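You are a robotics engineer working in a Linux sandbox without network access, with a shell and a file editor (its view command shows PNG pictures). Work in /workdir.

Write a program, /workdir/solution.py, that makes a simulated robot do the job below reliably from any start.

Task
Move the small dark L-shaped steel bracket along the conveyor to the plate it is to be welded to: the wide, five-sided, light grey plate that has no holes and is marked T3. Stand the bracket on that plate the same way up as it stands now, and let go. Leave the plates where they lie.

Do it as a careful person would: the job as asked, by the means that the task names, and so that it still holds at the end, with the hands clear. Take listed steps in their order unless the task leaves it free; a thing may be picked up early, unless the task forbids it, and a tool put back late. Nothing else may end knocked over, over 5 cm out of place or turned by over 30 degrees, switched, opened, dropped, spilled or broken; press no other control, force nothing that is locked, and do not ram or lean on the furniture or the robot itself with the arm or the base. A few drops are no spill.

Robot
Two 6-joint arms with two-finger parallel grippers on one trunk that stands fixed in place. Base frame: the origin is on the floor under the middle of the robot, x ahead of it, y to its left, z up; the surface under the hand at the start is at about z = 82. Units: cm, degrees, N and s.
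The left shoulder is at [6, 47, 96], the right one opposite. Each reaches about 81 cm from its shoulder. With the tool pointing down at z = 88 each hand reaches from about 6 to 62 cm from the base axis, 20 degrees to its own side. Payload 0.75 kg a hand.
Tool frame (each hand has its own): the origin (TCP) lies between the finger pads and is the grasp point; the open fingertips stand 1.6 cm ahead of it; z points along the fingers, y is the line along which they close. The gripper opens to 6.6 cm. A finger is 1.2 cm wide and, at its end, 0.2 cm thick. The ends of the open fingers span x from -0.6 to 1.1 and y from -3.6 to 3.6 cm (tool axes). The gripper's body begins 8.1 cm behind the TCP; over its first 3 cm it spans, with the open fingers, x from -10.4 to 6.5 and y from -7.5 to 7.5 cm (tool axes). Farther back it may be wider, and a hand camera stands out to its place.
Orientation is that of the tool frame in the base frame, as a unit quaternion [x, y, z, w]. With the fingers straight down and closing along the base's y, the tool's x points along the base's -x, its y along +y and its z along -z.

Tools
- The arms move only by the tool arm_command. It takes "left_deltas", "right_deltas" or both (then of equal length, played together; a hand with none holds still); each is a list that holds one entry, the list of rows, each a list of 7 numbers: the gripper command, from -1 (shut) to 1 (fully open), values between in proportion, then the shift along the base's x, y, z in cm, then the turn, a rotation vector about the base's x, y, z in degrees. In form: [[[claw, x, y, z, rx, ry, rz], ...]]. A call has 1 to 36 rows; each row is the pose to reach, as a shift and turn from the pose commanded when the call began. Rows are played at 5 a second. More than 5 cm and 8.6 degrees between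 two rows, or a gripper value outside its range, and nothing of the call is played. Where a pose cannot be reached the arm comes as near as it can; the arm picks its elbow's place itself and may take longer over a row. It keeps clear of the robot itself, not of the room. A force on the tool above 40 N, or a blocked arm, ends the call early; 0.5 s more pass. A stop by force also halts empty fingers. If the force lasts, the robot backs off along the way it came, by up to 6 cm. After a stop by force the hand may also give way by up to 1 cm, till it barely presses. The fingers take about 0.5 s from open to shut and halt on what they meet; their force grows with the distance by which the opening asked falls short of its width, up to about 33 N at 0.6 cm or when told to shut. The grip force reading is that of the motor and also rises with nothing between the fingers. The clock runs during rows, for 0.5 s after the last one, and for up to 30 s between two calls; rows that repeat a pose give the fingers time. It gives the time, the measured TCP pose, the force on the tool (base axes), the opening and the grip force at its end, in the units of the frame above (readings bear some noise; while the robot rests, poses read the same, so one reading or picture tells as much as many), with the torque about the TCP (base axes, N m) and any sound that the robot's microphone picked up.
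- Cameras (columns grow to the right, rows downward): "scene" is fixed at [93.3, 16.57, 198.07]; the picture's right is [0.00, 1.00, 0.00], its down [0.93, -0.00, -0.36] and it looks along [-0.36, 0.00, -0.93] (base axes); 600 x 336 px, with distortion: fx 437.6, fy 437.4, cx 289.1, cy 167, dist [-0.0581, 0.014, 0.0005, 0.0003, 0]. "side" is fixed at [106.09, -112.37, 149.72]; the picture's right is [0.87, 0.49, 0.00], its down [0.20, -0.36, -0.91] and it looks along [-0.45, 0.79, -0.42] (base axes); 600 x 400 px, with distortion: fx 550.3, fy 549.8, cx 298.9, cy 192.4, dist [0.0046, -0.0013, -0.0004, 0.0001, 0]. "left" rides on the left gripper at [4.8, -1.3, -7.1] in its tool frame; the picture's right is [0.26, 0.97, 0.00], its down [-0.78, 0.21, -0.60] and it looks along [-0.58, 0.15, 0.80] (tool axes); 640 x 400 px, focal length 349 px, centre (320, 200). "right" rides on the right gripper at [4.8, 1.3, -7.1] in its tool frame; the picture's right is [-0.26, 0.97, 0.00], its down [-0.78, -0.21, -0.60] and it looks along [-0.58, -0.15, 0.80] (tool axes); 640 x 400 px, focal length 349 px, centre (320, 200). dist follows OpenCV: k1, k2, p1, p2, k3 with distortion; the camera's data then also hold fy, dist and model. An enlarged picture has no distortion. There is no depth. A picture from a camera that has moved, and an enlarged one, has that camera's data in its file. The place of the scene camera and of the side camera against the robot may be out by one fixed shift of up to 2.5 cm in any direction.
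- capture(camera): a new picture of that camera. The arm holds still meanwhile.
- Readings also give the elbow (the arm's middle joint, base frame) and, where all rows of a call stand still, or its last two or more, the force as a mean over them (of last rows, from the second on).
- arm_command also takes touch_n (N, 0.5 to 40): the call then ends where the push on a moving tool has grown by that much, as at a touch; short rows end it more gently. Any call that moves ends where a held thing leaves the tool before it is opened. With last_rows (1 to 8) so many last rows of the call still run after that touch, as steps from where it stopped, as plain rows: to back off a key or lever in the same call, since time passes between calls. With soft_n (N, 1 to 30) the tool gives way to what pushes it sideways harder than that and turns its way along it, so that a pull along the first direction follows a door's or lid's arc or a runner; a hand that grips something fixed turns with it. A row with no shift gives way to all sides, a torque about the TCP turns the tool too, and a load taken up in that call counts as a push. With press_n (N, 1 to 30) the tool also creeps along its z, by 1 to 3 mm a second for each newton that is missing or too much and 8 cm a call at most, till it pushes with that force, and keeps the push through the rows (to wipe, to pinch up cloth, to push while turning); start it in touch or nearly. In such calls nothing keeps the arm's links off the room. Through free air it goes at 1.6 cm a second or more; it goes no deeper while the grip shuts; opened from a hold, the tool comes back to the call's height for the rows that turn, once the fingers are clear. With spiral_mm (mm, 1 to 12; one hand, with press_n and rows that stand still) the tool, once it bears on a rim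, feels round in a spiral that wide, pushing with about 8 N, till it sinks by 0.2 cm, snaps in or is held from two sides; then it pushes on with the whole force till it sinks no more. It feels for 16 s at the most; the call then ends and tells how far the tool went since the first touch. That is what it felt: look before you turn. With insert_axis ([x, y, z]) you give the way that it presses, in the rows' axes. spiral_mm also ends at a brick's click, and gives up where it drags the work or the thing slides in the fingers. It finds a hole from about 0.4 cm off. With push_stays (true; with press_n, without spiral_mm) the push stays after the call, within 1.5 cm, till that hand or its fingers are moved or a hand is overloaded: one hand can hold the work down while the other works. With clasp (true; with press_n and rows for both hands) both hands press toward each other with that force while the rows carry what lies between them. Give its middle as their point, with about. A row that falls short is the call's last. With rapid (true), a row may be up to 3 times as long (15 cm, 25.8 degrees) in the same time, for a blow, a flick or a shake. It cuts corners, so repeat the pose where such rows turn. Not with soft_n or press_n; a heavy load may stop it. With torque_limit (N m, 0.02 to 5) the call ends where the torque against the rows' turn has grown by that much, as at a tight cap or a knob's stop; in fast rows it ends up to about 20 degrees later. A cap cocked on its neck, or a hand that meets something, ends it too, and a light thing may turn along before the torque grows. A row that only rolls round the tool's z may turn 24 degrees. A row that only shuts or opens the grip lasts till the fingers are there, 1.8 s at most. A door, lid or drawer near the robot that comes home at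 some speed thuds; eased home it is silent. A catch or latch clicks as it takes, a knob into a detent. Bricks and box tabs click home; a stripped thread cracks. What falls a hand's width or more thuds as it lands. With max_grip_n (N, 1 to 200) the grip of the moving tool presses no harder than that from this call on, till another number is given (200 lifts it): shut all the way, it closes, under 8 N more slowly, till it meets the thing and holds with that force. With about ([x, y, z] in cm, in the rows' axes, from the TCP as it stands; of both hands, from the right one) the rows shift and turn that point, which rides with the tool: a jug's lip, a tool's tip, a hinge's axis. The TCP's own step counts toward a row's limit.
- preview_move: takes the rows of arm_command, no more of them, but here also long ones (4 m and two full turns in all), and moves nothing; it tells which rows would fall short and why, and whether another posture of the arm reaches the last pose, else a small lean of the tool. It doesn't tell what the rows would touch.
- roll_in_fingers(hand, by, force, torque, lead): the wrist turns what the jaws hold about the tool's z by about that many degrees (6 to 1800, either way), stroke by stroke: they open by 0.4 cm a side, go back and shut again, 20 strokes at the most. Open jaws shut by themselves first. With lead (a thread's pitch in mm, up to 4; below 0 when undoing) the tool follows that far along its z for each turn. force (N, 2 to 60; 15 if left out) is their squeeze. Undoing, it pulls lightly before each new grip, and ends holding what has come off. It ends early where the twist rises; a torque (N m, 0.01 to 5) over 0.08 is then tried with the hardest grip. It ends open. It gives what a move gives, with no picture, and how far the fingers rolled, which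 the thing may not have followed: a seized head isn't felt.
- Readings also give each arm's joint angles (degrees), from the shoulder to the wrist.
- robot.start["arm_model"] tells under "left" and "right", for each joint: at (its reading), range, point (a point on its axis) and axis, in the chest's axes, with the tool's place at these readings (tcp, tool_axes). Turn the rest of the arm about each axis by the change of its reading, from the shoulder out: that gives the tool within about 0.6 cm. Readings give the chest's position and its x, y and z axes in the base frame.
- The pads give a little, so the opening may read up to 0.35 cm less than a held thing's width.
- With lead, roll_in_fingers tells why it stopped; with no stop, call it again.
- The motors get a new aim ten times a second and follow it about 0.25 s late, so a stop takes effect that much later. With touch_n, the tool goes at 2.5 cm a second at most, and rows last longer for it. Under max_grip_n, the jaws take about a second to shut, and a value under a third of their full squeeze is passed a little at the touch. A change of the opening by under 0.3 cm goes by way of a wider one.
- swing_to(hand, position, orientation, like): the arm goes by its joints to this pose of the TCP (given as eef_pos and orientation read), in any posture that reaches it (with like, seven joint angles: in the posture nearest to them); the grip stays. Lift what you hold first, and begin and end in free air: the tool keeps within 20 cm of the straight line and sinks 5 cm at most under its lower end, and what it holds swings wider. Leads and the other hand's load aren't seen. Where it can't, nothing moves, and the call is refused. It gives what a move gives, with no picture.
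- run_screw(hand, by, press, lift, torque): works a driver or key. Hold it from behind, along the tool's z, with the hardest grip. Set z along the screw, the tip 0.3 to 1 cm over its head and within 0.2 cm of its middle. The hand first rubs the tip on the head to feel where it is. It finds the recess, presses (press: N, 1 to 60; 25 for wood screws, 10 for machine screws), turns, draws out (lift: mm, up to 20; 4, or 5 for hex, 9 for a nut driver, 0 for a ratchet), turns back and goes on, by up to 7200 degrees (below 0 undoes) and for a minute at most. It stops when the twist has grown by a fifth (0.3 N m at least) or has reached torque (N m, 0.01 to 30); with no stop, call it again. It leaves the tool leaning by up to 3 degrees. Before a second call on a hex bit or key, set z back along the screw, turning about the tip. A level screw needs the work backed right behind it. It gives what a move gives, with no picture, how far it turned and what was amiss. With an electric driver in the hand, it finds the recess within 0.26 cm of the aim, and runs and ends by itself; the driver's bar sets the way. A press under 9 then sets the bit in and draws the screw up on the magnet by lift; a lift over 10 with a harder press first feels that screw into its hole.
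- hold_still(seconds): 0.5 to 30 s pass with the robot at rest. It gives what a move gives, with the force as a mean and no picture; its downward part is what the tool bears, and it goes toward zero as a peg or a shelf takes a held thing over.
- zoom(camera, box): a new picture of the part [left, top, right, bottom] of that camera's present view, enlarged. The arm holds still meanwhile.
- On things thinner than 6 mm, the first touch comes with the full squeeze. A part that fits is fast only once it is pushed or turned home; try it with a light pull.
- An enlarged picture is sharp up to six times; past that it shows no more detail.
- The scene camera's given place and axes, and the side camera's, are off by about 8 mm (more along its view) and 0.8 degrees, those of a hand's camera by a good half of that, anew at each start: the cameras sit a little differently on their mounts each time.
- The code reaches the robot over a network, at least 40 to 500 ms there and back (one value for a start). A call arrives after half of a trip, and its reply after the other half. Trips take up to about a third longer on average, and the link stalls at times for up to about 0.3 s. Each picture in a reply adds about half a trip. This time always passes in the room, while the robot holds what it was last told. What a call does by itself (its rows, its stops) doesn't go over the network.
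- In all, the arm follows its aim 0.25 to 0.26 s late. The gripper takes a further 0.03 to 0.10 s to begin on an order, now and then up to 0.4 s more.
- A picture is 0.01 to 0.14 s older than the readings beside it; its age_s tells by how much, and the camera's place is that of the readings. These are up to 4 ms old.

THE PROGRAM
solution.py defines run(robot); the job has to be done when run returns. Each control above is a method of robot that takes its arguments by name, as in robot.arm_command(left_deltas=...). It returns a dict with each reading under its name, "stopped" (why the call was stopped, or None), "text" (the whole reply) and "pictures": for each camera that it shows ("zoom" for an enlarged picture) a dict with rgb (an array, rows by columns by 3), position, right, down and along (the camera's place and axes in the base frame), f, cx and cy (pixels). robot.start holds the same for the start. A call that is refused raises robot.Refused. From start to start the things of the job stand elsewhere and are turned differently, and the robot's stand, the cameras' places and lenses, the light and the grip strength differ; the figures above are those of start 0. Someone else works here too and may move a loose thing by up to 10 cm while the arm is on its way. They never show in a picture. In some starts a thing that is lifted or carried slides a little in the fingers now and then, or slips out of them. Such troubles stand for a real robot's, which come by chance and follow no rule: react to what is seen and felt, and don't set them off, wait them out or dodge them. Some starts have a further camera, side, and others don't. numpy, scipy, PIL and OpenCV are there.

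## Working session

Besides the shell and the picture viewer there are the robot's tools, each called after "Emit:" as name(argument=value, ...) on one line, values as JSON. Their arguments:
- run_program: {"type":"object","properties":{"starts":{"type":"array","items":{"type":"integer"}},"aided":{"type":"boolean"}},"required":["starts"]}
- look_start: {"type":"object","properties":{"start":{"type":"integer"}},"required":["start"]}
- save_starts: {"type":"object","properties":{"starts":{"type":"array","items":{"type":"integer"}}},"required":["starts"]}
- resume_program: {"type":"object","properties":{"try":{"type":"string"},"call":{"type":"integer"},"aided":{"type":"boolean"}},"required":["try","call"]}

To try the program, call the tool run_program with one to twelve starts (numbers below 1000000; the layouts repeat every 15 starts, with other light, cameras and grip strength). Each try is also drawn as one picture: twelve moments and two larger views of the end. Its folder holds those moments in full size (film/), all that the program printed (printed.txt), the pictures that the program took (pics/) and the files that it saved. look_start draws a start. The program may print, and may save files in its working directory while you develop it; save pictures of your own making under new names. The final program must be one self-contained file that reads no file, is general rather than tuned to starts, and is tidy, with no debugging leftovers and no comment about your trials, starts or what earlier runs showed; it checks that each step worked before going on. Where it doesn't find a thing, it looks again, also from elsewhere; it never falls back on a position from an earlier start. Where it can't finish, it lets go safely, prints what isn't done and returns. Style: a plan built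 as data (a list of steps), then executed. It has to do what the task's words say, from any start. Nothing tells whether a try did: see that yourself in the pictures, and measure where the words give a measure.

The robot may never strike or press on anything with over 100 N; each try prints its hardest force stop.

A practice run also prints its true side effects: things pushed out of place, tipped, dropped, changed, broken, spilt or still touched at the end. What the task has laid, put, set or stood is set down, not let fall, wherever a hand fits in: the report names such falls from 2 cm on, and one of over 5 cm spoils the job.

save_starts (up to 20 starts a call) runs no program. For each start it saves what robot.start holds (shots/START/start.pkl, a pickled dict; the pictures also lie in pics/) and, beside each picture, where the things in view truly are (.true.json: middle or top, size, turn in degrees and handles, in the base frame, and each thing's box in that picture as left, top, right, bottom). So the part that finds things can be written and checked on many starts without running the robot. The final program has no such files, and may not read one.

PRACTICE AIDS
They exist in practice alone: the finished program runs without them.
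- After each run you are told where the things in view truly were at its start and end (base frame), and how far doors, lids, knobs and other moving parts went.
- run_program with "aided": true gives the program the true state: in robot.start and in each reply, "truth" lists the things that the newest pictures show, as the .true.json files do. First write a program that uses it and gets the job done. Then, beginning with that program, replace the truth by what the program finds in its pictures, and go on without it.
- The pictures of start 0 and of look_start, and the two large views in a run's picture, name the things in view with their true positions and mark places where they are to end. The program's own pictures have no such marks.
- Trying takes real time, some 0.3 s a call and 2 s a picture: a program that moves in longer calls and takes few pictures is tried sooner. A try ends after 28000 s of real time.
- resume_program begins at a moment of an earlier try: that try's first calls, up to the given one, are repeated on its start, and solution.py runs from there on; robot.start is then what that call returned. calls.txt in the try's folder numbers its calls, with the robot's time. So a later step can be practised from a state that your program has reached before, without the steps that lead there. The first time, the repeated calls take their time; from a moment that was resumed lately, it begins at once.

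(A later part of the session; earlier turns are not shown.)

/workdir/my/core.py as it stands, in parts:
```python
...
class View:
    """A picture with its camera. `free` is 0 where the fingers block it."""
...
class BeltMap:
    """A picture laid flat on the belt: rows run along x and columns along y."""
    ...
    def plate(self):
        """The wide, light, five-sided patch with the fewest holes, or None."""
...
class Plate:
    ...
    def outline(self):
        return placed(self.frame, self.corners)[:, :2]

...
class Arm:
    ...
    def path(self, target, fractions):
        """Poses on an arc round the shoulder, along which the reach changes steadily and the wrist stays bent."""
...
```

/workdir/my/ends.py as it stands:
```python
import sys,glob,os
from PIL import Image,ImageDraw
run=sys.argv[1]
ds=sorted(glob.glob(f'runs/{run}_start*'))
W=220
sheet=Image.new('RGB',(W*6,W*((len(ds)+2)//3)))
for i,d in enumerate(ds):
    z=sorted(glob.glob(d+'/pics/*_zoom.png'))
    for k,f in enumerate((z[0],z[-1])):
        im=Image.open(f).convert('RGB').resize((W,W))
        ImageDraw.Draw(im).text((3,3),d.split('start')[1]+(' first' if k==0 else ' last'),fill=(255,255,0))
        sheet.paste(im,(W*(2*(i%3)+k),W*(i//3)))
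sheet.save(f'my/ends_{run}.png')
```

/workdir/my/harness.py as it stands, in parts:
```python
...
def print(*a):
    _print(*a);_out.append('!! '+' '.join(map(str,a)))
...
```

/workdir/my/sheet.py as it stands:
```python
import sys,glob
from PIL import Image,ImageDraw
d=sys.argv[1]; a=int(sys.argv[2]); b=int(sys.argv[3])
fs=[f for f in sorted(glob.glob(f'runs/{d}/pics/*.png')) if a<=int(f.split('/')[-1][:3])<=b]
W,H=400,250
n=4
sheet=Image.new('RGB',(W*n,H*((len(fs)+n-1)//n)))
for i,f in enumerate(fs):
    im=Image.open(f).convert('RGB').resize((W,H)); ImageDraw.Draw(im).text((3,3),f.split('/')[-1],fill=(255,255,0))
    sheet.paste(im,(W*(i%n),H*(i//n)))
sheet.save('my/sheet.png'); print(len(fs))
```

Emit:
run_program(starts=[30012,30013,30014,450000,450001,450002,450003,450006,450007,450010,450012,450013])

```text
start 30012: the program ran to its end; ended at 185 s after 112 calls; force stops 0; side effects: none; picture: runs/022_start30012/film.png
truly, at the start (base frame, cm): angle cleat middle [48.0, 33.0, 85.0], turned -41.0 degrees; corner tab plate middle [59.7, -25.5, 82.3], turned -49.0 degrees
truly, at the end (base frame, cm): angle cleat middle [57.7, -26.0, 85.6], turned -45.0 degrees; corner tab plate middle [59.7, -25.5, 82.3], turned -49.0 degrees; narrow bright flat bar middle [57.4, -71.4, 82.3], turned 126.0 degrees
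Setback: could not look at the bracket from the left hand: the hand sees the bracket elsewhere
Setback: could not straddle its upright leg: the bracket is no longer under the hand
Done: the bracket stands on the plate and the hands are clear.

start 30013: the program ran to its end; ended at 250 s after 154 calls; force stops 0; side effects: none; picture: runs/022_start30013/film.png
truly, at the start (base frame, cm): angle cleat middle [35.4, 26.9, 85.0], turned -113.0 degrees; corner tab plate middle [59.7, -25.5, 82.3], turned -49.0 degrees
truly, at the end (base frame, cm): angle cleat middle [57.2, -25.2, 85.6], turned -51.0 degrees; corner tab plate middle [59.7, -25.5, 82.3], turned -49.0 degrees; narrow bright flat bar middle [57.4, -71.4, 82.3], turned 126.0 degrees
Setback: could not straddle its upright leg: the bracket is no longer under the hand
Setback: could not lift it: the bracket has slid to the fingertips
Setback: could not lift it: the bracket slipped out of the fingers
Done: the bracket stands on the plate and the hands are clear.

start 30014: the program ran to its end; ended at 251 s after 176 calls; force stops 0; side effects: none; picture: runs/022_start30014/film.png
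truly, at the start (base frame, cm): angle cleat middle [39.5, 16.8, 85.0], turned -46.0 degrees; corner tab plate middle [59.7, -20.5, 82.3], turned -49.0 degrees
truly, at the end (base frame, cm): angle cleat middle [58.7, -20.6, 85.6], turned -37.0 degrees; corner tab plate middle [59.7, -20.5, 82.3], turned -49.0 degrees; narrow bright flat bar middle [57.4, -66.4, 82.3], turned 126.0 degrees
Setback: could not straddle its upright leg: the bracket is no longer under the hand
Setback: could not carry it: stopped in row 8 (right hand): the held thing left the tool; the commanded pose is now the measured one
Done: the bracket stands on the plate and the hands are clear.

start 450000: the program ran to its end; ended at 135 s after 89 calls; force stops 0; side effects: none; picture: runs/022_start450000/film.png
truly, at the start (base frame, cm): angle cleat middle [56.0, 7.6, 85.0], turned 38.0 degrees; corner tab plate middle [59.7, -25.5, 82.3], turned -49.0 degrees; wire brush middle [74.5, 50.5, 84.0], turned 180.0 degrees
truly, at the end (base frame, cm): angle cleat middle [57.8, -26.4, 85.6], turned -54.0 degrees; corner tab plate middle [59.7, -25.5, 82.3], turned -49.0 degrees; narrow bright flat bar middle [57.4, -71.4, 82.3], turned 126.0 degrees
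Done: the bracket stands on the plate and the hands are clear.

start 450001: the program ran to its end; ended at 206 s after 135 calls; force stops 0; side effects: none; picture: runs/022_start450001/film.png
truly, at the start (base frame, cm): angle cleat middle [39.3, 20.7, 85.0], turned 70.0 degrees; corner tab plate middle [59.7, -25.5, 82.3], turned -49.0 degrees
truly, at the end (base frame, cm): angle cleat middle [58.1, -24.6, 85.6], turned -49.0 degrees; corner tab plate middle [59.7, -25.5, 82.3], turned -49.0 degrees; narrow bright flat bar middle [57.4, -71.4, 82.3], turned 126.0 degrees
Setback: could not straddle its upright leg: the bracket is no longer under the hand
Done: the bracket stands on the plate and the hands are clear.

start 450002: the program ran to its end; ended at 191 s after 139 calls; force stops 0; side effects: none; picture: runs/022_start450002/film.png
truly, at the start (base frame, cm): angle cleat middle [55.2, 4.4, 85.0], turned 8.0 degrees; corner tab plate middle [64.7, -25.5, 82.3], turned -49.0 degrees
truly, at the end (base frame, cm): angle cleat middle [61.7, -26.7, 85.6], turned -49.0 degrees; corner tab plate middle [64.7, -25.5, 82.3], turned -49.0 degrees; narrow bright flat bar middle [62.4, -71.4, 82.3], turned 126.0 degrees
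Setback: could not lift it: the bracket slipped out of the fingers
Setback: could not lift it: the bracket slipped out of the fingers
Done: the bracket stands on the plate and the hands are clear.

start 450003: the program ran to its end; ended at 165 s after 91 calls; force stops 0; side effects: none; picture: runs/022_start450003/film.png
truly, at the start (base frame, cm): angle cleat middle [42.3, 19.4, 85.0], turned 23.0 degrees; corner tab plate middle [64.7, -25.5, 82.3], turned -49.0 degrees
truly, at the end (base frame, cm): angle cleat middle [62.6, -25.8, 85.6], turned -51.0 degrees; corner tab plate middle [64.7, -25.5, 82.3], turned -49.0 degrees; narrow bright flat bar middle [62.4, -71.4, 82.3], turned 126.0 degrees
Done: the bracket stands on the plate and the hands are clear.

start 450006: the program ran to its end; ended at 144 s after 100 calls; force stops 0; side effects: none; picture: runs/022_start450006/film.png
truly, at the start (base frame, cm): angle cleat middle [58.7, 28.4, 85.0], turned 59.0 degrees; corner tab plate middle [59.7, -20.5, 82.3], turned -49.0 degrees
truly, at the end (base frame, cm): angle cleat middle [57.8, -18.9, 85.6], turned -35.0 degrees; corner tab plate middle [59.7, -20.5, 82.3], turned -49.0 degrees; narrow bright flat bar middle [57.4, -66.4, 82.3], turned 126.0 degrees
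Setback: could not look at the bracket from the left hand: the hand sees the bracket elsewhere
Done: the bracket stands on the plate and the hands are clear.

start 450007: the program ran to its end; ended at 150 s after 89 calls; force stops 0; side effects: none; picture: runs/022_start450007/film.png
truly, at the start (base frame, cm): angle cleat middle [39.5, 20.9, 85.0], turned -159.0 degrees; corner tab plate middle [59.7, -30.5, 82.3], turned -49.0 degrees
truly, at the end (base frame, cm): angle cleat middle [58.0, -30.7, 85.6], turned -51.0 degrees; corner tab plate middle [59.7, -30.5, 82.3], turned -49.0 degrees; narrow bright flat bar middle [57.4, -76.4, 82.3], turned 126.0 degrees
Done: the bracket stands on the plate and the hands are clear.

start 450010: the program ran to its end; ended at 162 s after 88 calls; force stops 0; side effects: none; picture: runs/022_start450010/film.png
truly, at the start (base frame, cm): angle cleat middle [54.6, 11.7, 85.0], turned -17.0 degrees; corner tab plate middle [59.7, -25.5, 82.3], turned -49.0 degrees; wire brush middle [74.5, 62.1, 84.0], turned 180.0 degrees
truly, at the end (base frame, cm): angle cleat middle [57.1, -26.4, 85.6], turned -53.0 degrees; corner tab plate middle [59.7, -25.5, 82.3], turned -49.0 degrees; narrow bright flat bar middle [57.4, -71.4, 82.3], turned 126.0 degrees
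Done: the bracket stands on the plate and the hands are clear.

start 450012: the program ran to its end; ended at 130 s after 92 calls; force stops 0; side effects: none; picture: runs/022_start450012/film.png
truly, at the start (base frame, cm): angle cleat middle [48.0, 33.0, 85.0], turned -42.0 degrees; corner tab plate middle [59.7, -25.5, 82.3], turned -49.0 degrees
truly, at the end (base frame, cm): angle cleat middle [57.4, -26.5, 85.6], turned -48.0 degrees; corner tab plate middle [59.7, -25.5, 82.3], turned -49.0 degrees; narrow bright flat bar middle [57.4, -71.4, 82.3], turned 126.0 degrees
Done: the bracket stands on the plate and the hands are clear.

start 450013: the program ran to its end; ended at 144 s after 98 calls; force stops 0; side effects: none; picture: runs/022_start450013/film.png
truly, at the start (base frame, cm): angle cleat middle [35.4, 26.9, 85.0], turned -113.0 degrees; corner tab plate middle [59.7, -25.5, 82.3], turned -49.0 degrees
truly, at the end (base frame, cm): angle cleat middle [57.4, -23.5, 85.6], turned -40.0 degrees; corner tab plate middle [59.7, -25.5, 82.3], turned -49.0 degrees; narrow bright flat bar middle [57.4, -71.4, 82.3], turned 126.0 degrees
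Setback: could not straddle its upright leg: the bracket is no longer under the hand
Done: the bracket stands on the plate and the hands are clear.
```

```bash
cd /workdir; ls runs/021_start30002/pics/*.png | xargs -n1 basename | tr '\n' ' '; python3 my/sheet.py 021_start30002 55 130; python3 my/ends.py 021; python3 my/ends.py 022
```

```text
000_left.png 000_right.png 000_scene.png 000_side.png 004_scene.png 005_scene.png 006_scene.png 007_zoom.png 011_left.png 014_left.png 016_left.png 019_left.png 022_left.png 025_left.png 029_left.png 031_left.png 034_left.png 036_left.png 037_scene.png 055_scene.png 056_scene.png 057_zoom.png 061_right.png 064_right.png 066_right.png 069_right.png 072_right.png 075_right.png 079_right.png 081_right.png 084_right.png 086_right.png 088_right.png 091_right.png 092_scene.png 106_scene.png 107_scene.png 108_zoom.png 19
```

View /workdir/runs/021_start30002/film.png

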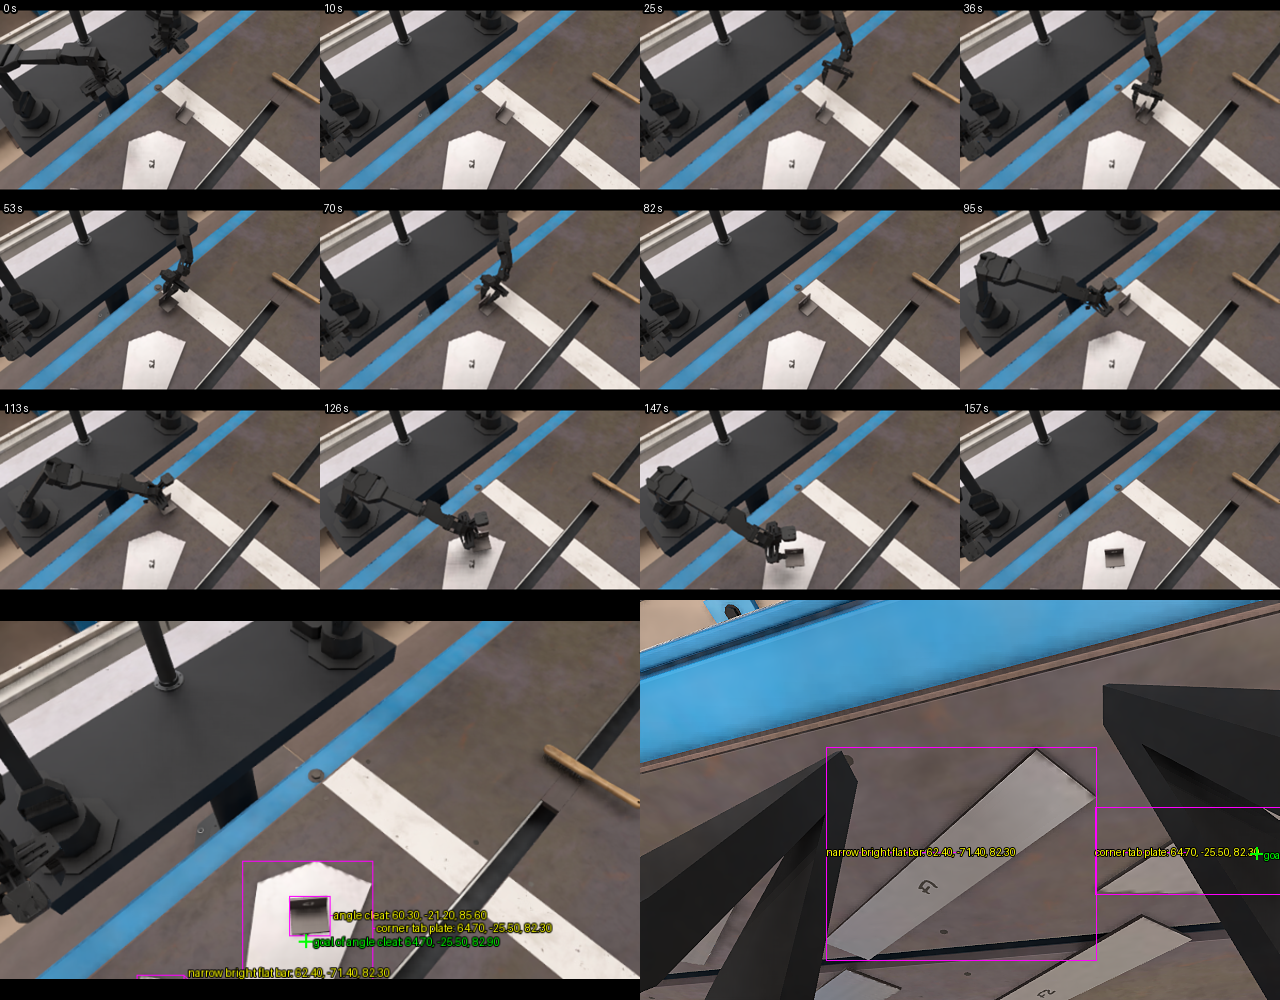

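View /workdir/my/sheet.png

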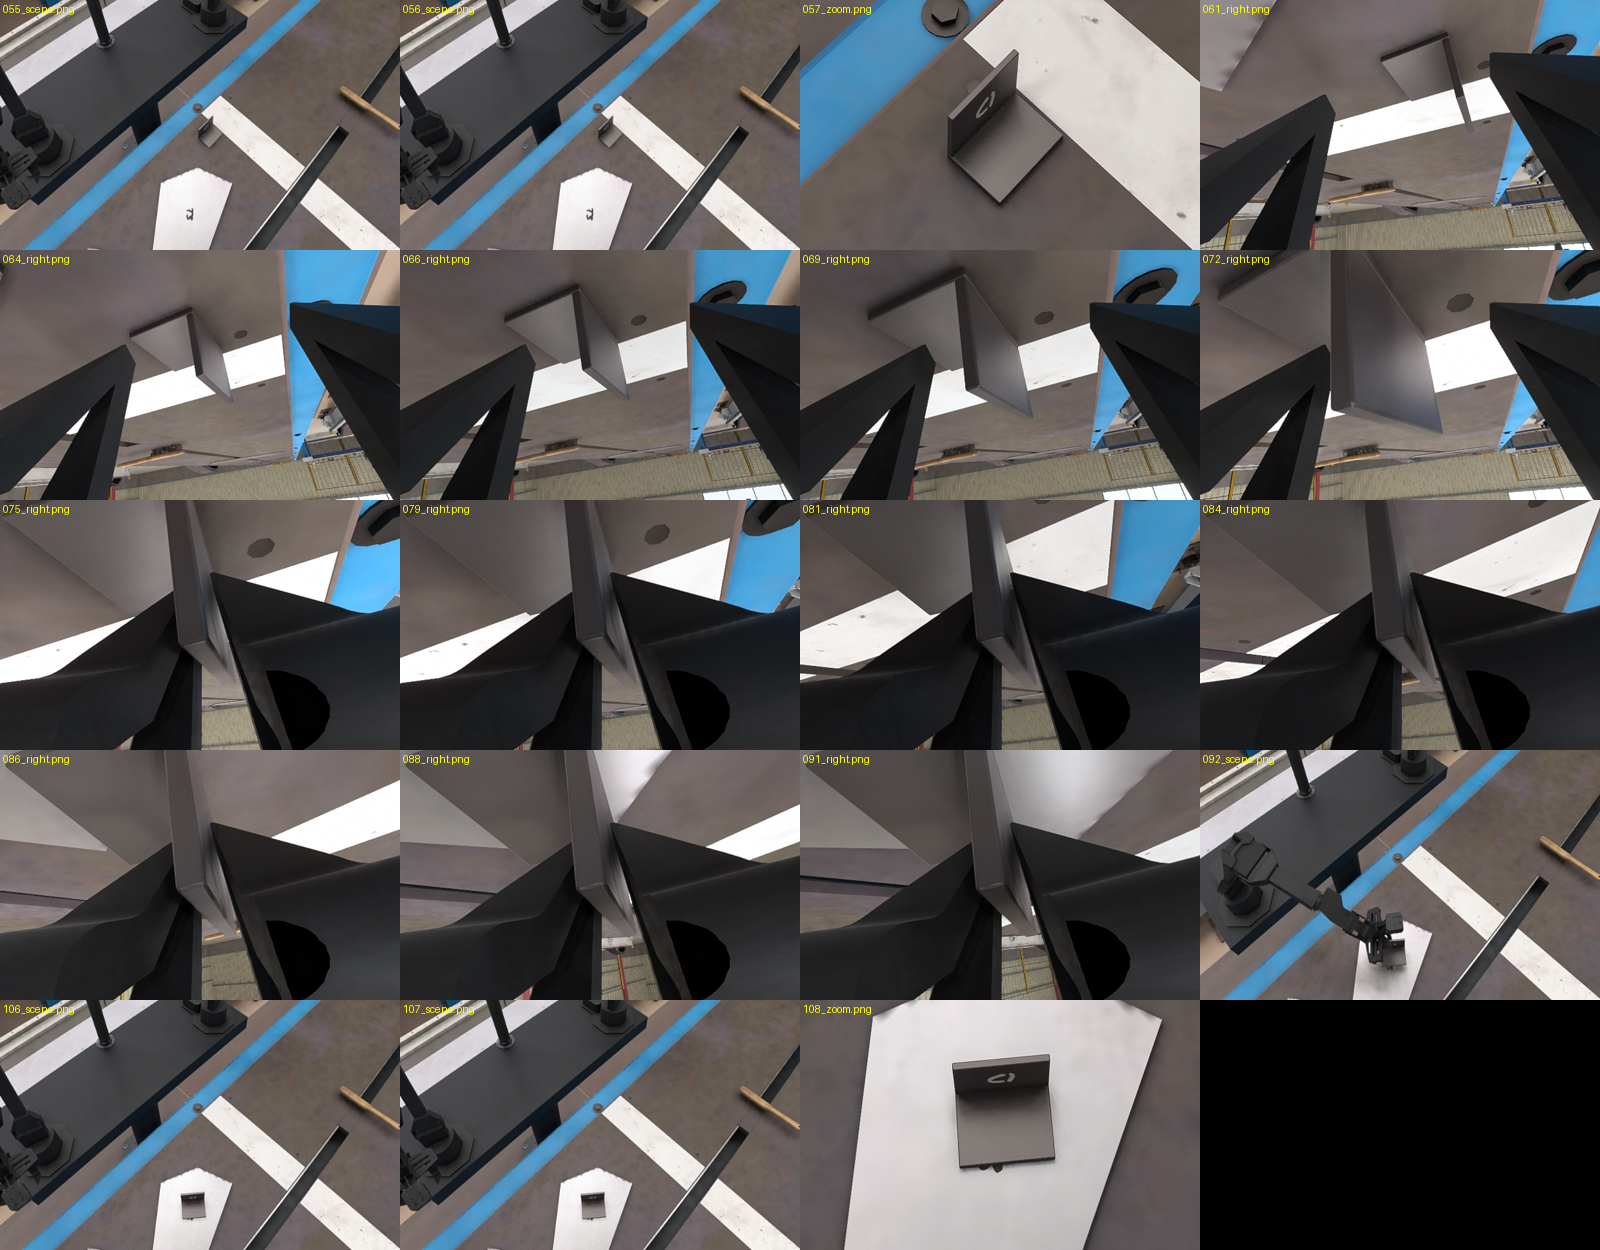

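```bash
cd /workdir && export OMP_NUM_THREADS=1 OPENBLAS_NUM_THREADS=1 && ls shots | wc -l && cat runs/021_start30002/pics/005_scene.json | head -c 700; echo; cat > my/cut.py <<'E'
import sys,glob,json,pickle
sys.path.insert(0,'my')
import numpy as np, core as c
from PIL import Image
def load(f):
    j=json.load(open(f[:-4]+'.json')); j['rgb']=np.array(Image.open(f).convert('RGB')); return j
rows=[]
for d in sorted(glob.glob('runs/0*_start*')):
    if int(d[5:8])<19: continue
    fs=[f for f in sorted(glob.glob(d+'/pics/*_scene.png')) if '000_' not in f.split('/')[-1]]
    p=c.BeltMap(c.View(load(fs[0]))).plate()
    s=glob.glob(d+'/pics/000_side.png')
    q=c.BeltMap(c.View(load(s[0]))).plate() if s else 'noside'
    def desc(p):
        if p is None or isinstance(p,str): return p
        import cv2
        return (np.round(p.frame[:2,3],1).tolist(),len(p.corners),len(p.shape.corners),round(cv2.contourArea(p.outline().astype(np.float32))))
    print(d[5:],desc(p),desc(q))
E
python3 my/cut.py
```

```text
20
{"position": [81.73, -42.23, 176.75], "right": [0.7012, 0.713, 0.0], "down": [0.6086, -0.5985, -0.521], "along": [-0.3714, 0.3653, -0.8536], "f": 424.9, "cx": 289.1, "cy": 167.0, "fy": 424.7, "dist": [-0.0581, 0.014, 0.0005, 0.0003, 0], "model": "radial", "age_s": 0.085}
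019_start100 ([59.5, -25.0], 5, 5, 618) ([62.1, -22.7], 5, 5, 562)
019_start101 ([59.6, -21.4], 5, 5, 611) ([58.3, -19.8], 6, 6, 632)
019_start102 ([56.2, -28.8], 5, 5, 642) ([57.5, -25.9], 5, 5, 645)
019_start103 ([57.5, -24.1], 5, 5, 628) ([56.4, -25.1], 5, 5, 664)
019_start104 ([59.1, -23.1], 5, 5, 637) ([59.0, -20.0], 5, 5, 598)
019_start105 ([58.2, -26.9], 5, 5, 646) ([58.8, -25.1], 5, 5, 610)
019_start106 ([58.3, -25.5], 5, 5, 644) ([58.0, -27.3], 5, 5, 592)
019_start107 ([64.4, -26.2], 5, 5, 618) ([63.4, -24.1], 5, 5, 604)
019_start108 ([64.5, -24.5], 5, 5, 621) ([62.6, -22.3], 5, 5, 495)
019_start109 ([59.0, -25.6], 5, 5, 635) ([60.4, -24.1], 5, 5, 596)
019_start110 ([57.9, -26.6], 5, 5, 631) ([60.6, -26.0], 5, 5, 596)
019_start111 ([59.7, -18.7], 6, 6, 597) ([58.6, -23.1], 5, 5, 552)
020_start10823 ([59.1, -25.0], 5, 5, 634) ([58.5, -25.6], 5, 5, 630)
020_start112 ([58.1, -32.7], 5, 5, 632) ([58.8, -25.8], 5, 5, 567)
020_start113 ([57.2, -26.2], 5, 5, 608) ([58.4, -22.8], 5, 5, 572)
020_start114 ([59.4, -29.5], 6, 6, 621) ([59.0, -26.1], 5, 5, 540)
020_start2015 ([58.0, -23.8], 5, 5, 623) ([59.5, -23.4], 5, 5, 555)
020_start3116 ([55.7, -20.7], 5, 5, 622) ([58.0, -17.6], 5, 5, 588)
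020_start4217 ([63.1, -24.1], 5, 5, 615) ([62.5, -28.0], 5, 5, 580)
020_start5318 ([57.9, -25.3], 5, 5, 645) ([61.2, -21.9], 5, 5, 557)
020_start6419 ([59.4, -22.0], 5, 5, 651) ([60.3, -23.6], 5, 5, 580)
020_start7520 ([59.0, -26.3], 5, 5, 637) ([60.2, -25.2], 5, 5, 602)
020_start8621 ([57.3, -21.3], 5, 5, 630) ([57.9, -21.1], 6, 6, 561)
020_start9722 ([62.8, -26.6], 5, 5, 628) ([63.6, -27.3], 5, 5, 633)
021_start30000 ([57.2, -25.0], 5, 5, 610) ([58.6, -24.0], 5, 5, 604)
021_start30001 ([55.4, -24.4], 5, 5, 611) ([58.8, -22.0], 5, 5, 555)
021_start30002 ([62.4, -23.3], 5, 5, 502) ([65.6, -28.2], 5, 5, 616)
021_start30003 ([63.7, -25.7], 5, 5, 639) ([63.5, -25.2], 5, 5, 604)
021_start30004 ([56.0, -24.9], 5, 5, 624) ([58.2, -25.4], 5, 5, 609)
021_start30005 ([58.7, -25.2], 5, 5, 631) ([59.3, -21.9], 5, 5, 578)
021_start30006 ([59.2, -17.5], 5, 5, 608) ([59.3, -18.6], 5, 5, 588)
021_start30007 ([58.3, -32.7], 5, 5, 667) ([58.2, -32.5], 5, 5, 652)
021_start30008 ([58.2, -24.8], 5, 5, 656) ([58.9, -22.0], 5, 5, 562)
021_start30009 ([58.1, -33.1], 5, 5, 660) ([57.8, -33.4], 5, 5, 620)
021_start30010 ([60.0, -24.3], 5, 5, 627) ([60.5, -25.7], 5, 5, 627)
021_start30011 ([58.5, -17.6], 5, 5, 626) ([62.0, -19.1], 5, 5, 606)
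022_start30012 ([57.5, -26.7], 6, 6, 596) ([59.5, -26.5], 5, 5, 647)
022_start30013 ([58.9, -24.3], 5, 5, 618) ([60.0, -26.9], 5, 5, 601)
022_start30014 ([58.4, -22.0], 5, 5, 627) ([62.1, -23.9], 5, 5, 576)
022_start450000 ([58.4, -29.4], 5, 5, 646) ([60.5, -25.9], 5, 5, 628)
022_start450001 ([59.2, -25.0], 5, 5, 607) ([61.7, -25.6], 5, 5, 601)
022_start450002 ([62.8, -26.2], 5, 5, 647) ([63.4, -26.5], 5, 5, 651)
022_start450003 ([63.1, -26.1], 5, 5, 629) ([64.6, -24.7], 5, 5, 610)
022_start450006 ([58.7, -22.0], 5, 5, 620) ([61.3, -14.6], 5, 5, 547)
022_start450007 ([57.9, -31.8], 5, 5, 630) ([60.1, -30.4], 5, 5, 628)
022_start450010 ([59.4, -26.3], 5, 5, 632) ([59.5, -27.7], 5, 5, 645)
022_start450012 ([57.8, -25.5], 5, 5, 638) ([60.7, -26.2], 5, 5, 636)
022_start450013 ([56.5, -23.7], 5, 5, 630) ([58.8, -24.1], 5, 5, 591)
```

View /workdir/my/ends_020.png

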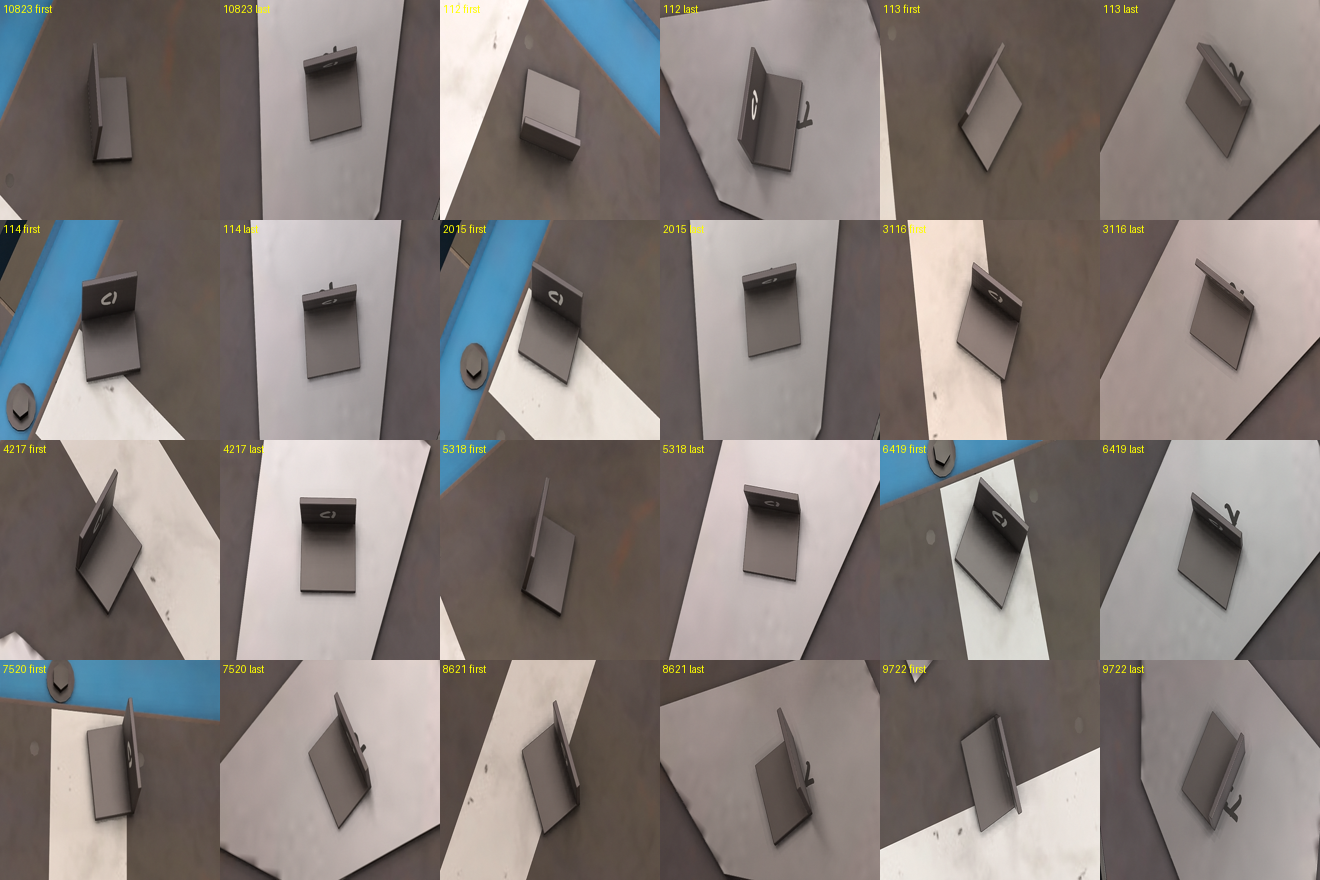

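View /workdir/my/ends_021.png

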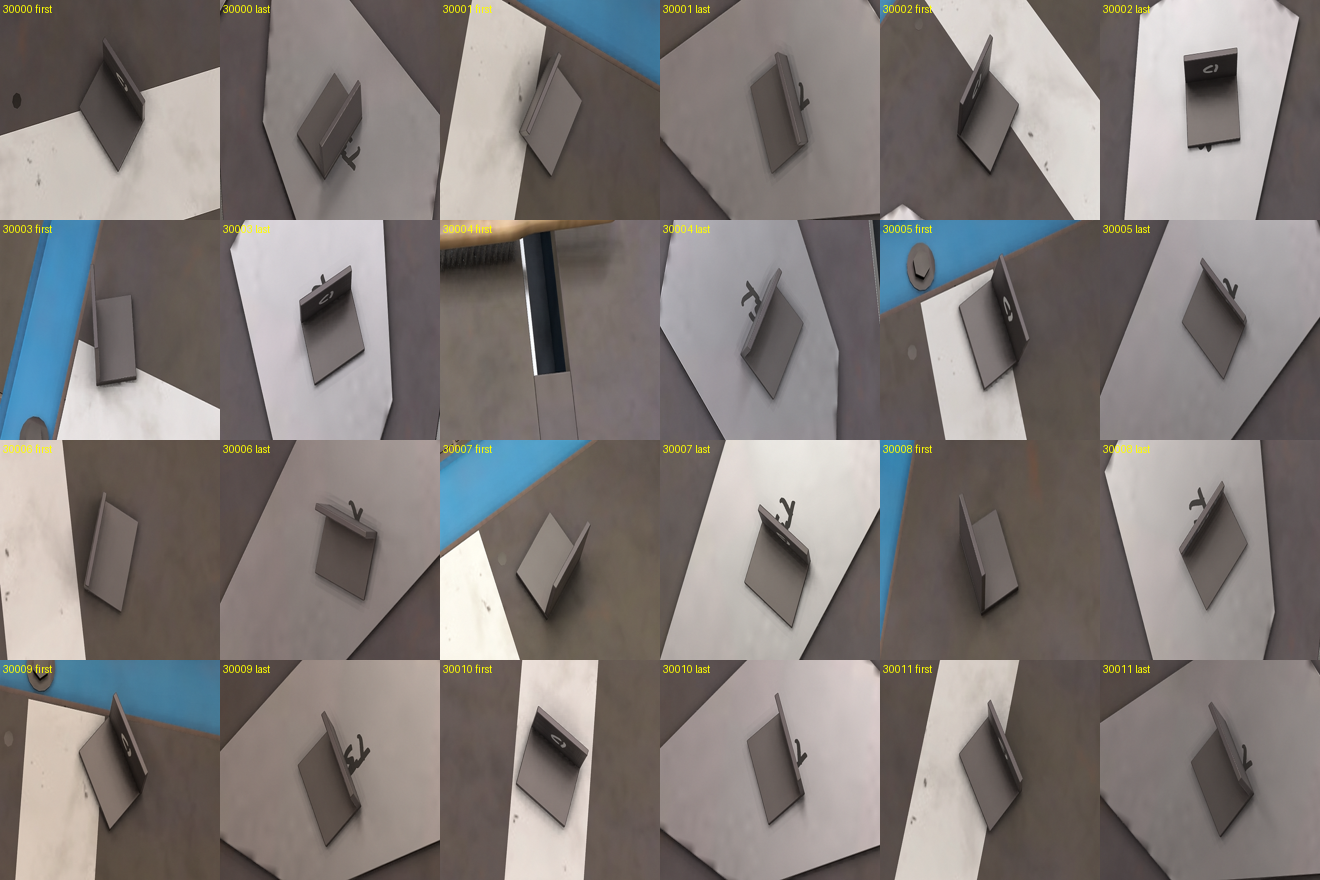

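View /workdir/my/ends_022.png

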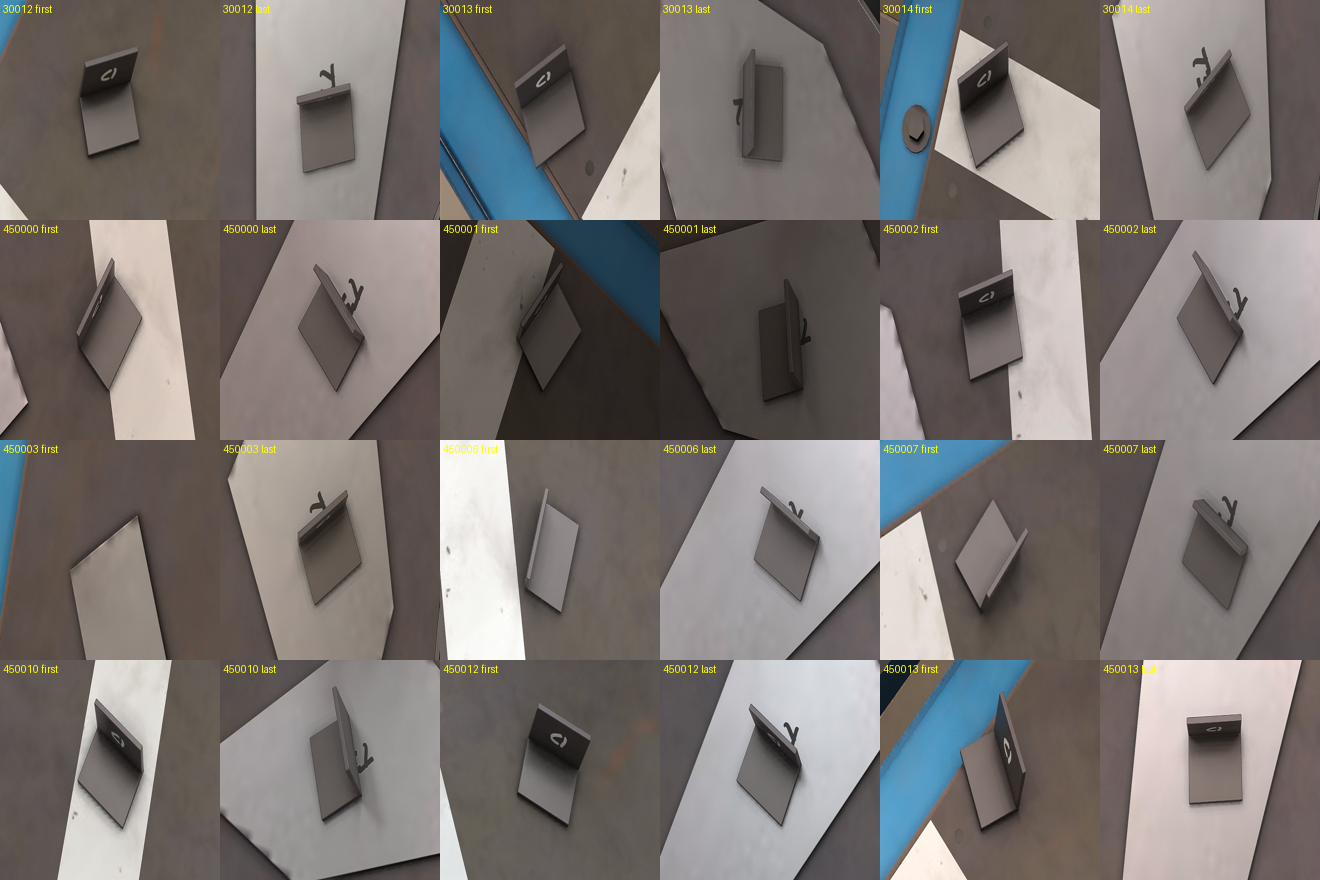

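```bash
cd /workdir && for d in 022_start30014 022_start450001 021_start30005; do echo $d; ls runs/$d/pics/*.png | xargs -n1 basename | sed 's/.png//; s/_scene/S/; s/_zoom/Z/; s/_left/l/; s/_right/r/; s/_side/D/' | tr '\n' ' '; echo; done
```

```text
022_start30014
000l 000r 000S 000D 004S 005S 006S 007Z 011l 013l 016l 018l 022l 024l 028l 030l 032l 035l 036S 051S 052S 053Z 057r 059r 065S 066S 067Z 068Z 072l 074l 077l 079l 083l 085l 089l 091l 093l 095l 096S 110S 111S 112Z 116r 118r 120r 122r 126r 128r 131r 134r 136r 143S 144S 145Z 146Z 147Z 148Z 149Z 150Z 151Z 152Z 153Z 154Z 155Z 159r 161r 163r 165r 169r 171r 174r 176r 179r 181r 183r 185r 186S 201S 202S 203Z 
022_start450001
000l 000r 000S 000D 004S 005S 006S 007Z 011l 014l 016l 018l 022l 024l 028l 030l 033l 035l 036S 050S 051S 052Z 056r 058r 064S 065S 066Z 067Z 071l 073l 076l 078l 082l 084l 087l 090l 092l 094l 095S 110S 111S 112Z 116r 118r 120r 122r 126r 128r 131r 134r 136r 138r 140r 143r 144S 158S 159S 160Z 
021_start30005
000l 000r 000S 000D 004S 005S 006S 007Z 011l 014l 016l 019l 022l 025l 028l 031l 034l 036l 037S 052S 053S 054Z 058r 061r 067S 068S 069Z 073l 075l 078l 080l 084l 086l 090l 092l 094l 095S 109S 110S 111Z 115r 117r 119r 121r 125r 127r 130r 133r 135r 137r 139r 142r 144r 145S 159S 160S 161Z 
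```

View /workdir/runs/022_start30014/film.png

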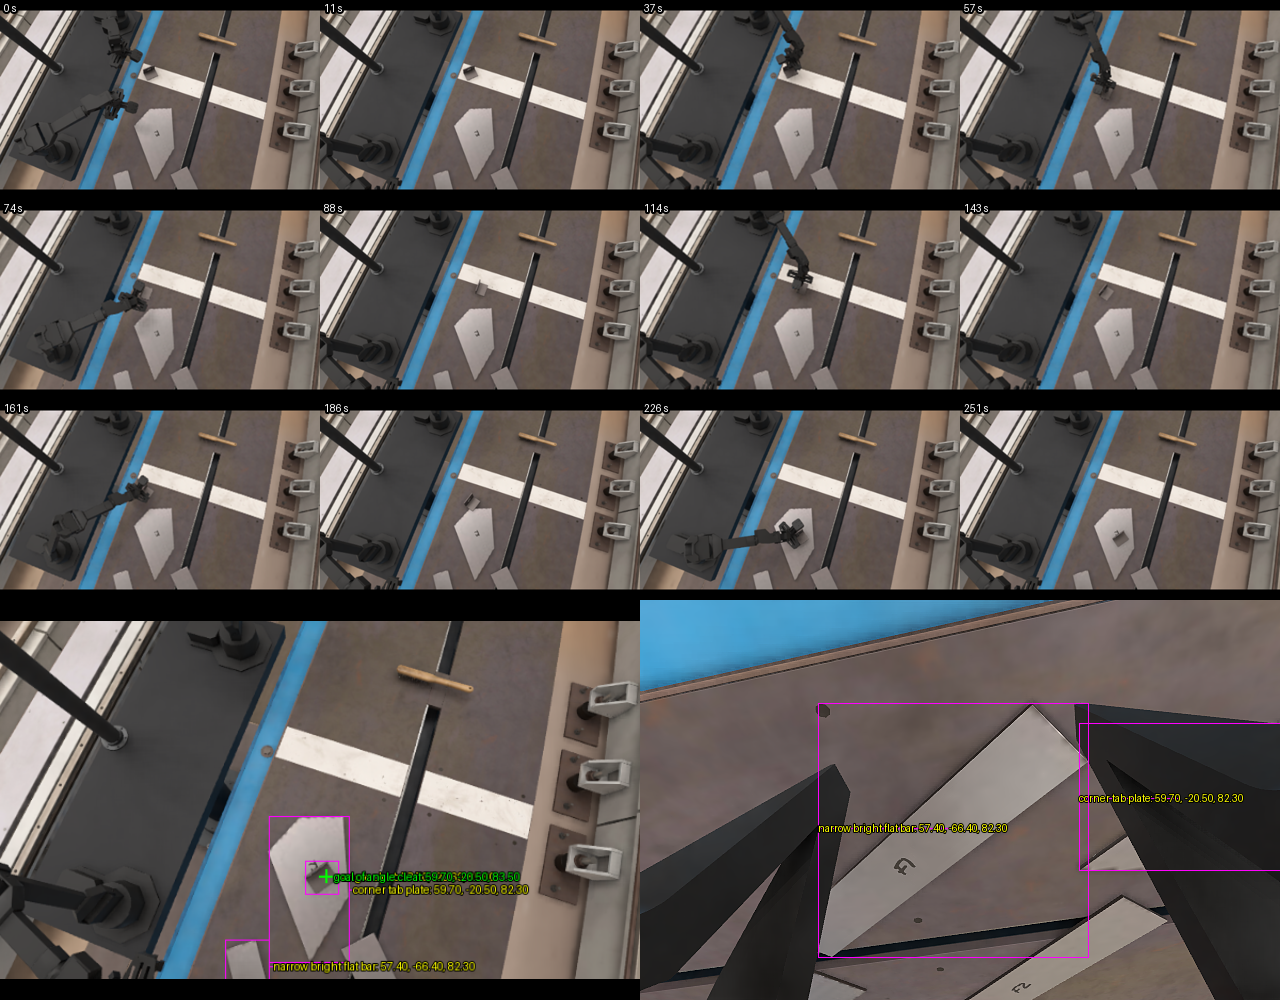

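Emit:
run_program(starts=[777001,777002,777003,777004,777005,777006,777007,777008,777009,777010,777011,777012])

```text
start 777001: the program ran to its end; ended at 160 s after 87 calls; force stops 0; side effects: none; picture: runs/023_start777001/film.png
truly, at the start (base frame, cm): angle cleat middle [39.3, 20.7, 85.0], turned 70.0 degrees; corner tab plate middle [59.7, -25.5, 82.3], turned -49.0 degrees
truly, at the end (base frame, cm): angle cleat middle [58.3, -25.5, 85.6], turned -48.0 degrees; corner tab plate middle [59.7, -25.5, 82.3], turned -49.0 degrees; narrow bright flat bar middle [57.4, -71.4, 82.3], turned 126.0 degrees
Done: the bracket stands on the plate and the hands are clear.

start 777002: the program ran to its end; ended at 119 s after 87 calls; force stops 0; side effects: none; picture: runs/023_start777002/film.png
truly, at the start (base frame, cm): angle cleat middle [55.2, 4.4, 85.0], turned 8.0 degrees; corner tab plate middle [64.7, -25.5, 82.3], turned -49.0 degrees
truly, at the end (base frame, cm): angle cleat middle [61.9, -24.6, 85.6], turned -49.0 degrees; corner tab plate middle [64.7, -25.5, 82.3], turned -49.0 degrees; narrow bright flat bar middle [62.4, -71.4, 82.3], turned 126.0 degrees
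Done: the bracket stands on the plate and the hands are clear.

start 777003: the program ran to its end; ended at 131 s after 89 calls; force stops 0; side effects: none; picture: runs/023_start777003/film.png
truly, at the start (base frame, cm): angle cleat middle [42.3, 19.4, 85.0], turned 23.0 degrees; corner tab plate middle [64.7, -25.5, 82.3], turned -49.0 degrees
truly, at the end (base frame, cm): angle cleat middle [62.6, -24.7, 85.6], turned -40.0 degrees; corner tab plate middle [64.7, -25.5, 82.3], turned -49.0 degrees; narrow bright flat bar middle [62.4, -71.4, 82.3], turned 126.0 degrees
Done: the bracket stands on the plate and the hands are clear.

start 777004: the program ran to its end; ended at 126 s after 89 calls; force stops 0; side effects: none; picture: runs/023_start777004/film.png
truly, at the start (base frame, cm): angle cleat middle [36.8, 21.1, 85.0], turned -56.0 degrees; corner tab plate middle [59.7, -25.5, 82.3], turned -49.0 degrees
truly, at the end (base frame, cm): angle cleat middle [58.6, -27.4, 85.6], turned -50.0 degrees; corner tab plate middle [59.7, -25.5, 82.3], turned -49.0 degrees; narrow bright flat bar middle [57.4, -71.4, 82.3], turned 126.0 degrees
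Done: the bracket stands on the plate and the hands are clear.

start 777005: the program ran to its end; ended at 119 s after 85 calls; force stops 0; side effects: none; picture: runs/023_start777005/film.png
truly, at the start (base frame, cm): angle cleat middle [37.5, 15.5, 85.0], turned -80.0 degrees; corner tab plate middle [59.7, -25.5, 82.3], turned -49.0 degrees
truly, at the end (base frame, cm): angle cleat middle [57.2, -24.7, 85.6], turned -50.0 degrees; corner tab plate middle [59.7, -25.5, 82.3], turned -49.0 degrees; narrow bright flat bar middle [57.4, -71.4, 82.3], turned 126.0 degrees
Done: the bracket stands on the plate and the hands are clear.

start 777006: the program ran to its end; ended at 134 s after 96 calls; force stops 0; side effects: none; picture: runs/023_start777006/film.png
truly, at the start (base frame, cm): angle cleat middle [58.7, 28.4, 85.0], turned 59.0 degrees; corner tab plate middle [59.7, -20.5, 82.3], turned -49.0 degrees
truly, at the end (base frame, cm): angle cleat middle [58.3, -20.2, 85.6], turned -35.0 degrees; corner tab plate middle [59.7, -20.5, 82.3], turned -49.0 degrees; narrow bright flat bar middle [57.4, -66.4, 82.3], turned 126.0 degrees
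Setback: could not carry it: the bracket has shifted in the fingers
Done: the bracket stands on the plate and the hands are clear.

start 777007: the program ran to its end; ended at 175 s after 96 calls; force stops 0; side effects: none; picture: runs/023_start777007/film.png
truly, at the start (base frame, cm): angle cleat middle [39.5, 20.9, 85.0], turned -159.0 degrees; corner tab plate middle [59.7, -30.5, 82.3], turned -49.0 degrees
truly, at the end (base frame, cm): angle cleat middle [57.7, -29.8, 85.6], turned -51.0 degrees; corner tab plate middle [59.7, -30.5, 82.3], turned -49.0 degrees; narrow bright flat bar middle [57.4, -76.4, 82.3], turned 126.0 degrees
Setback: could not look at the bracket from the left hand: the hand sees the bracket elsewhere
Done: the bracket stands on the plate and the hands are clear.

start 777008: the program ran to its end; ended at 174 s after 123 calls; force stops 0; side effects: none; picture: runs/023_start777008/film.png
truly, at the start (base frame, cm): angle cleat middle [45.2, 33.6, 85.0], turned 37.0 degrees; corner tab plate middle [59.7, -25.5, 82.3], turned -49.0 degrees
truly, at the end (base frame, cm): angle cleat middle [57.4, -25.5, 85.6], turned -36.0 degrees; corner tab plate middle [59.7, -25.5, 82.3], turned -49.0 degrees; narrow bright flat bar middle [57.4, -71.4, 82.3], turned 126.0 degrees
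Setback: could not straddle its upright leg: the fingers did not come to the middle of the upright leg
Setback: could not straddle its upright leg: the bracket is no longer under the hand
Done: the bracket stands on the plate and the hands are clear.

start 777009: the program ran to its end; ended at 218 s after 138 calls; force stops 0; side effects: none; picture: runs/023_start777009/film.png
truly, at the start (base frame, cm): angle cleat middle [36.9, 14.3, 85.0], turned -49.0 degrees; corner tab plate middle [59.7, -30.5, 82.3], turned -49.0 degrees
truly, at the end (base frame, cm): angle cleat middle [58.0, -31.0, 85.6], turned -50.0 degrees; corner tab plate middle [59.7, -30.5, 82.3], turned -49.0 degrees; narrow bright flat bar middle [57.4, -76.4, 82.3], turned 126.0 degrees
Setback: could not straddle its upright leg: the bracket is no longer under the hand
Done: the bracket stands on the plate and the hands are clear.

start 777010: the program ran to its end; ended at 126 s after 88 calls; force stops 0; side effects: none; picture: runs/023_start777010/film.png
truly, at the start (base frame, cm): angle cleat middle [54.6, 11.7, 85.0], turned -17.0 degrees; corner tab plate middle [59.7, -25.5, 82.3], turned -49.0 degrees; wire brush middle [74.5, 62.1, 84.0], turned 180.0 degrees
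truly, at the end (base frame, cm): angle cleat middle [57.1, -25.9, 85.6], turned -54.0 degrees; corner tab plate middle [59.7, -25.5, 82.3], turned -49.0 degrees; narrow bright flat bar middle [57.4, -71.4, 82.3], turned 126.0 degrees
Done: the bracket stands on the plate and the hands are clear.

start 777011: the program ran to its end; ended at 221 s after 153 calls; force stops 0; side effects: none; picture: runs/023_start777011/film.png
truly, at the start (base frame, cm): angle cleat middle [51.6, 22.0, 85.0], turned -35.0 degrees; corner tab plate middle [59.7, -20.5, 82.3], turned -49.0 degrees; wire brush middle [74.5, 77.2, 84.0], turned 180.0 degrees
truly, at the end (base frame, cm): angle cleat middle [56.4, -20.3, 85.6], turned 135.0 degrees; corner tab plate middle [59.7, -20.5, 82.3], turned -49.0 degrees; narrow bright flat bar middle [57.4, -66.4, 82.3], turned 126.0 degrees
Setback: could not look at the bracket from the left hand: the hand sees the bracket elsewhere
Setback: could not lift it: the bracket has slid to the fingertips
Setback: could not lift it: the bracket slipped out of the fingers
Done: the bracket stands on the plate and the hands are clear.

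start 777012: the program ran to its end; ended at 144 s after 93 calls; force stops 0; side effects: none; picture: runs/023_start777012/film.png
truly, at the start (base frame, cm): angle cleat middle [48.0, 33.0, 85.0], turned -41.0 degrees; corner tab plate middle [59.7, -25.5, 82.3], turned -49.0 degrees
truly, at the end (base frame, cm): angle cleat middle [57.4, -25.8, 85.6], turned -46.0 degrees; corner tab plate middle [59.7, -25.5, 82.3], turned -49.0 degrees; narrow bright flat bar middle [57.4, -71.4, 82.3], turned 126.0 degrees
Done: the bracket stands on the plate and the hands are clear.
```

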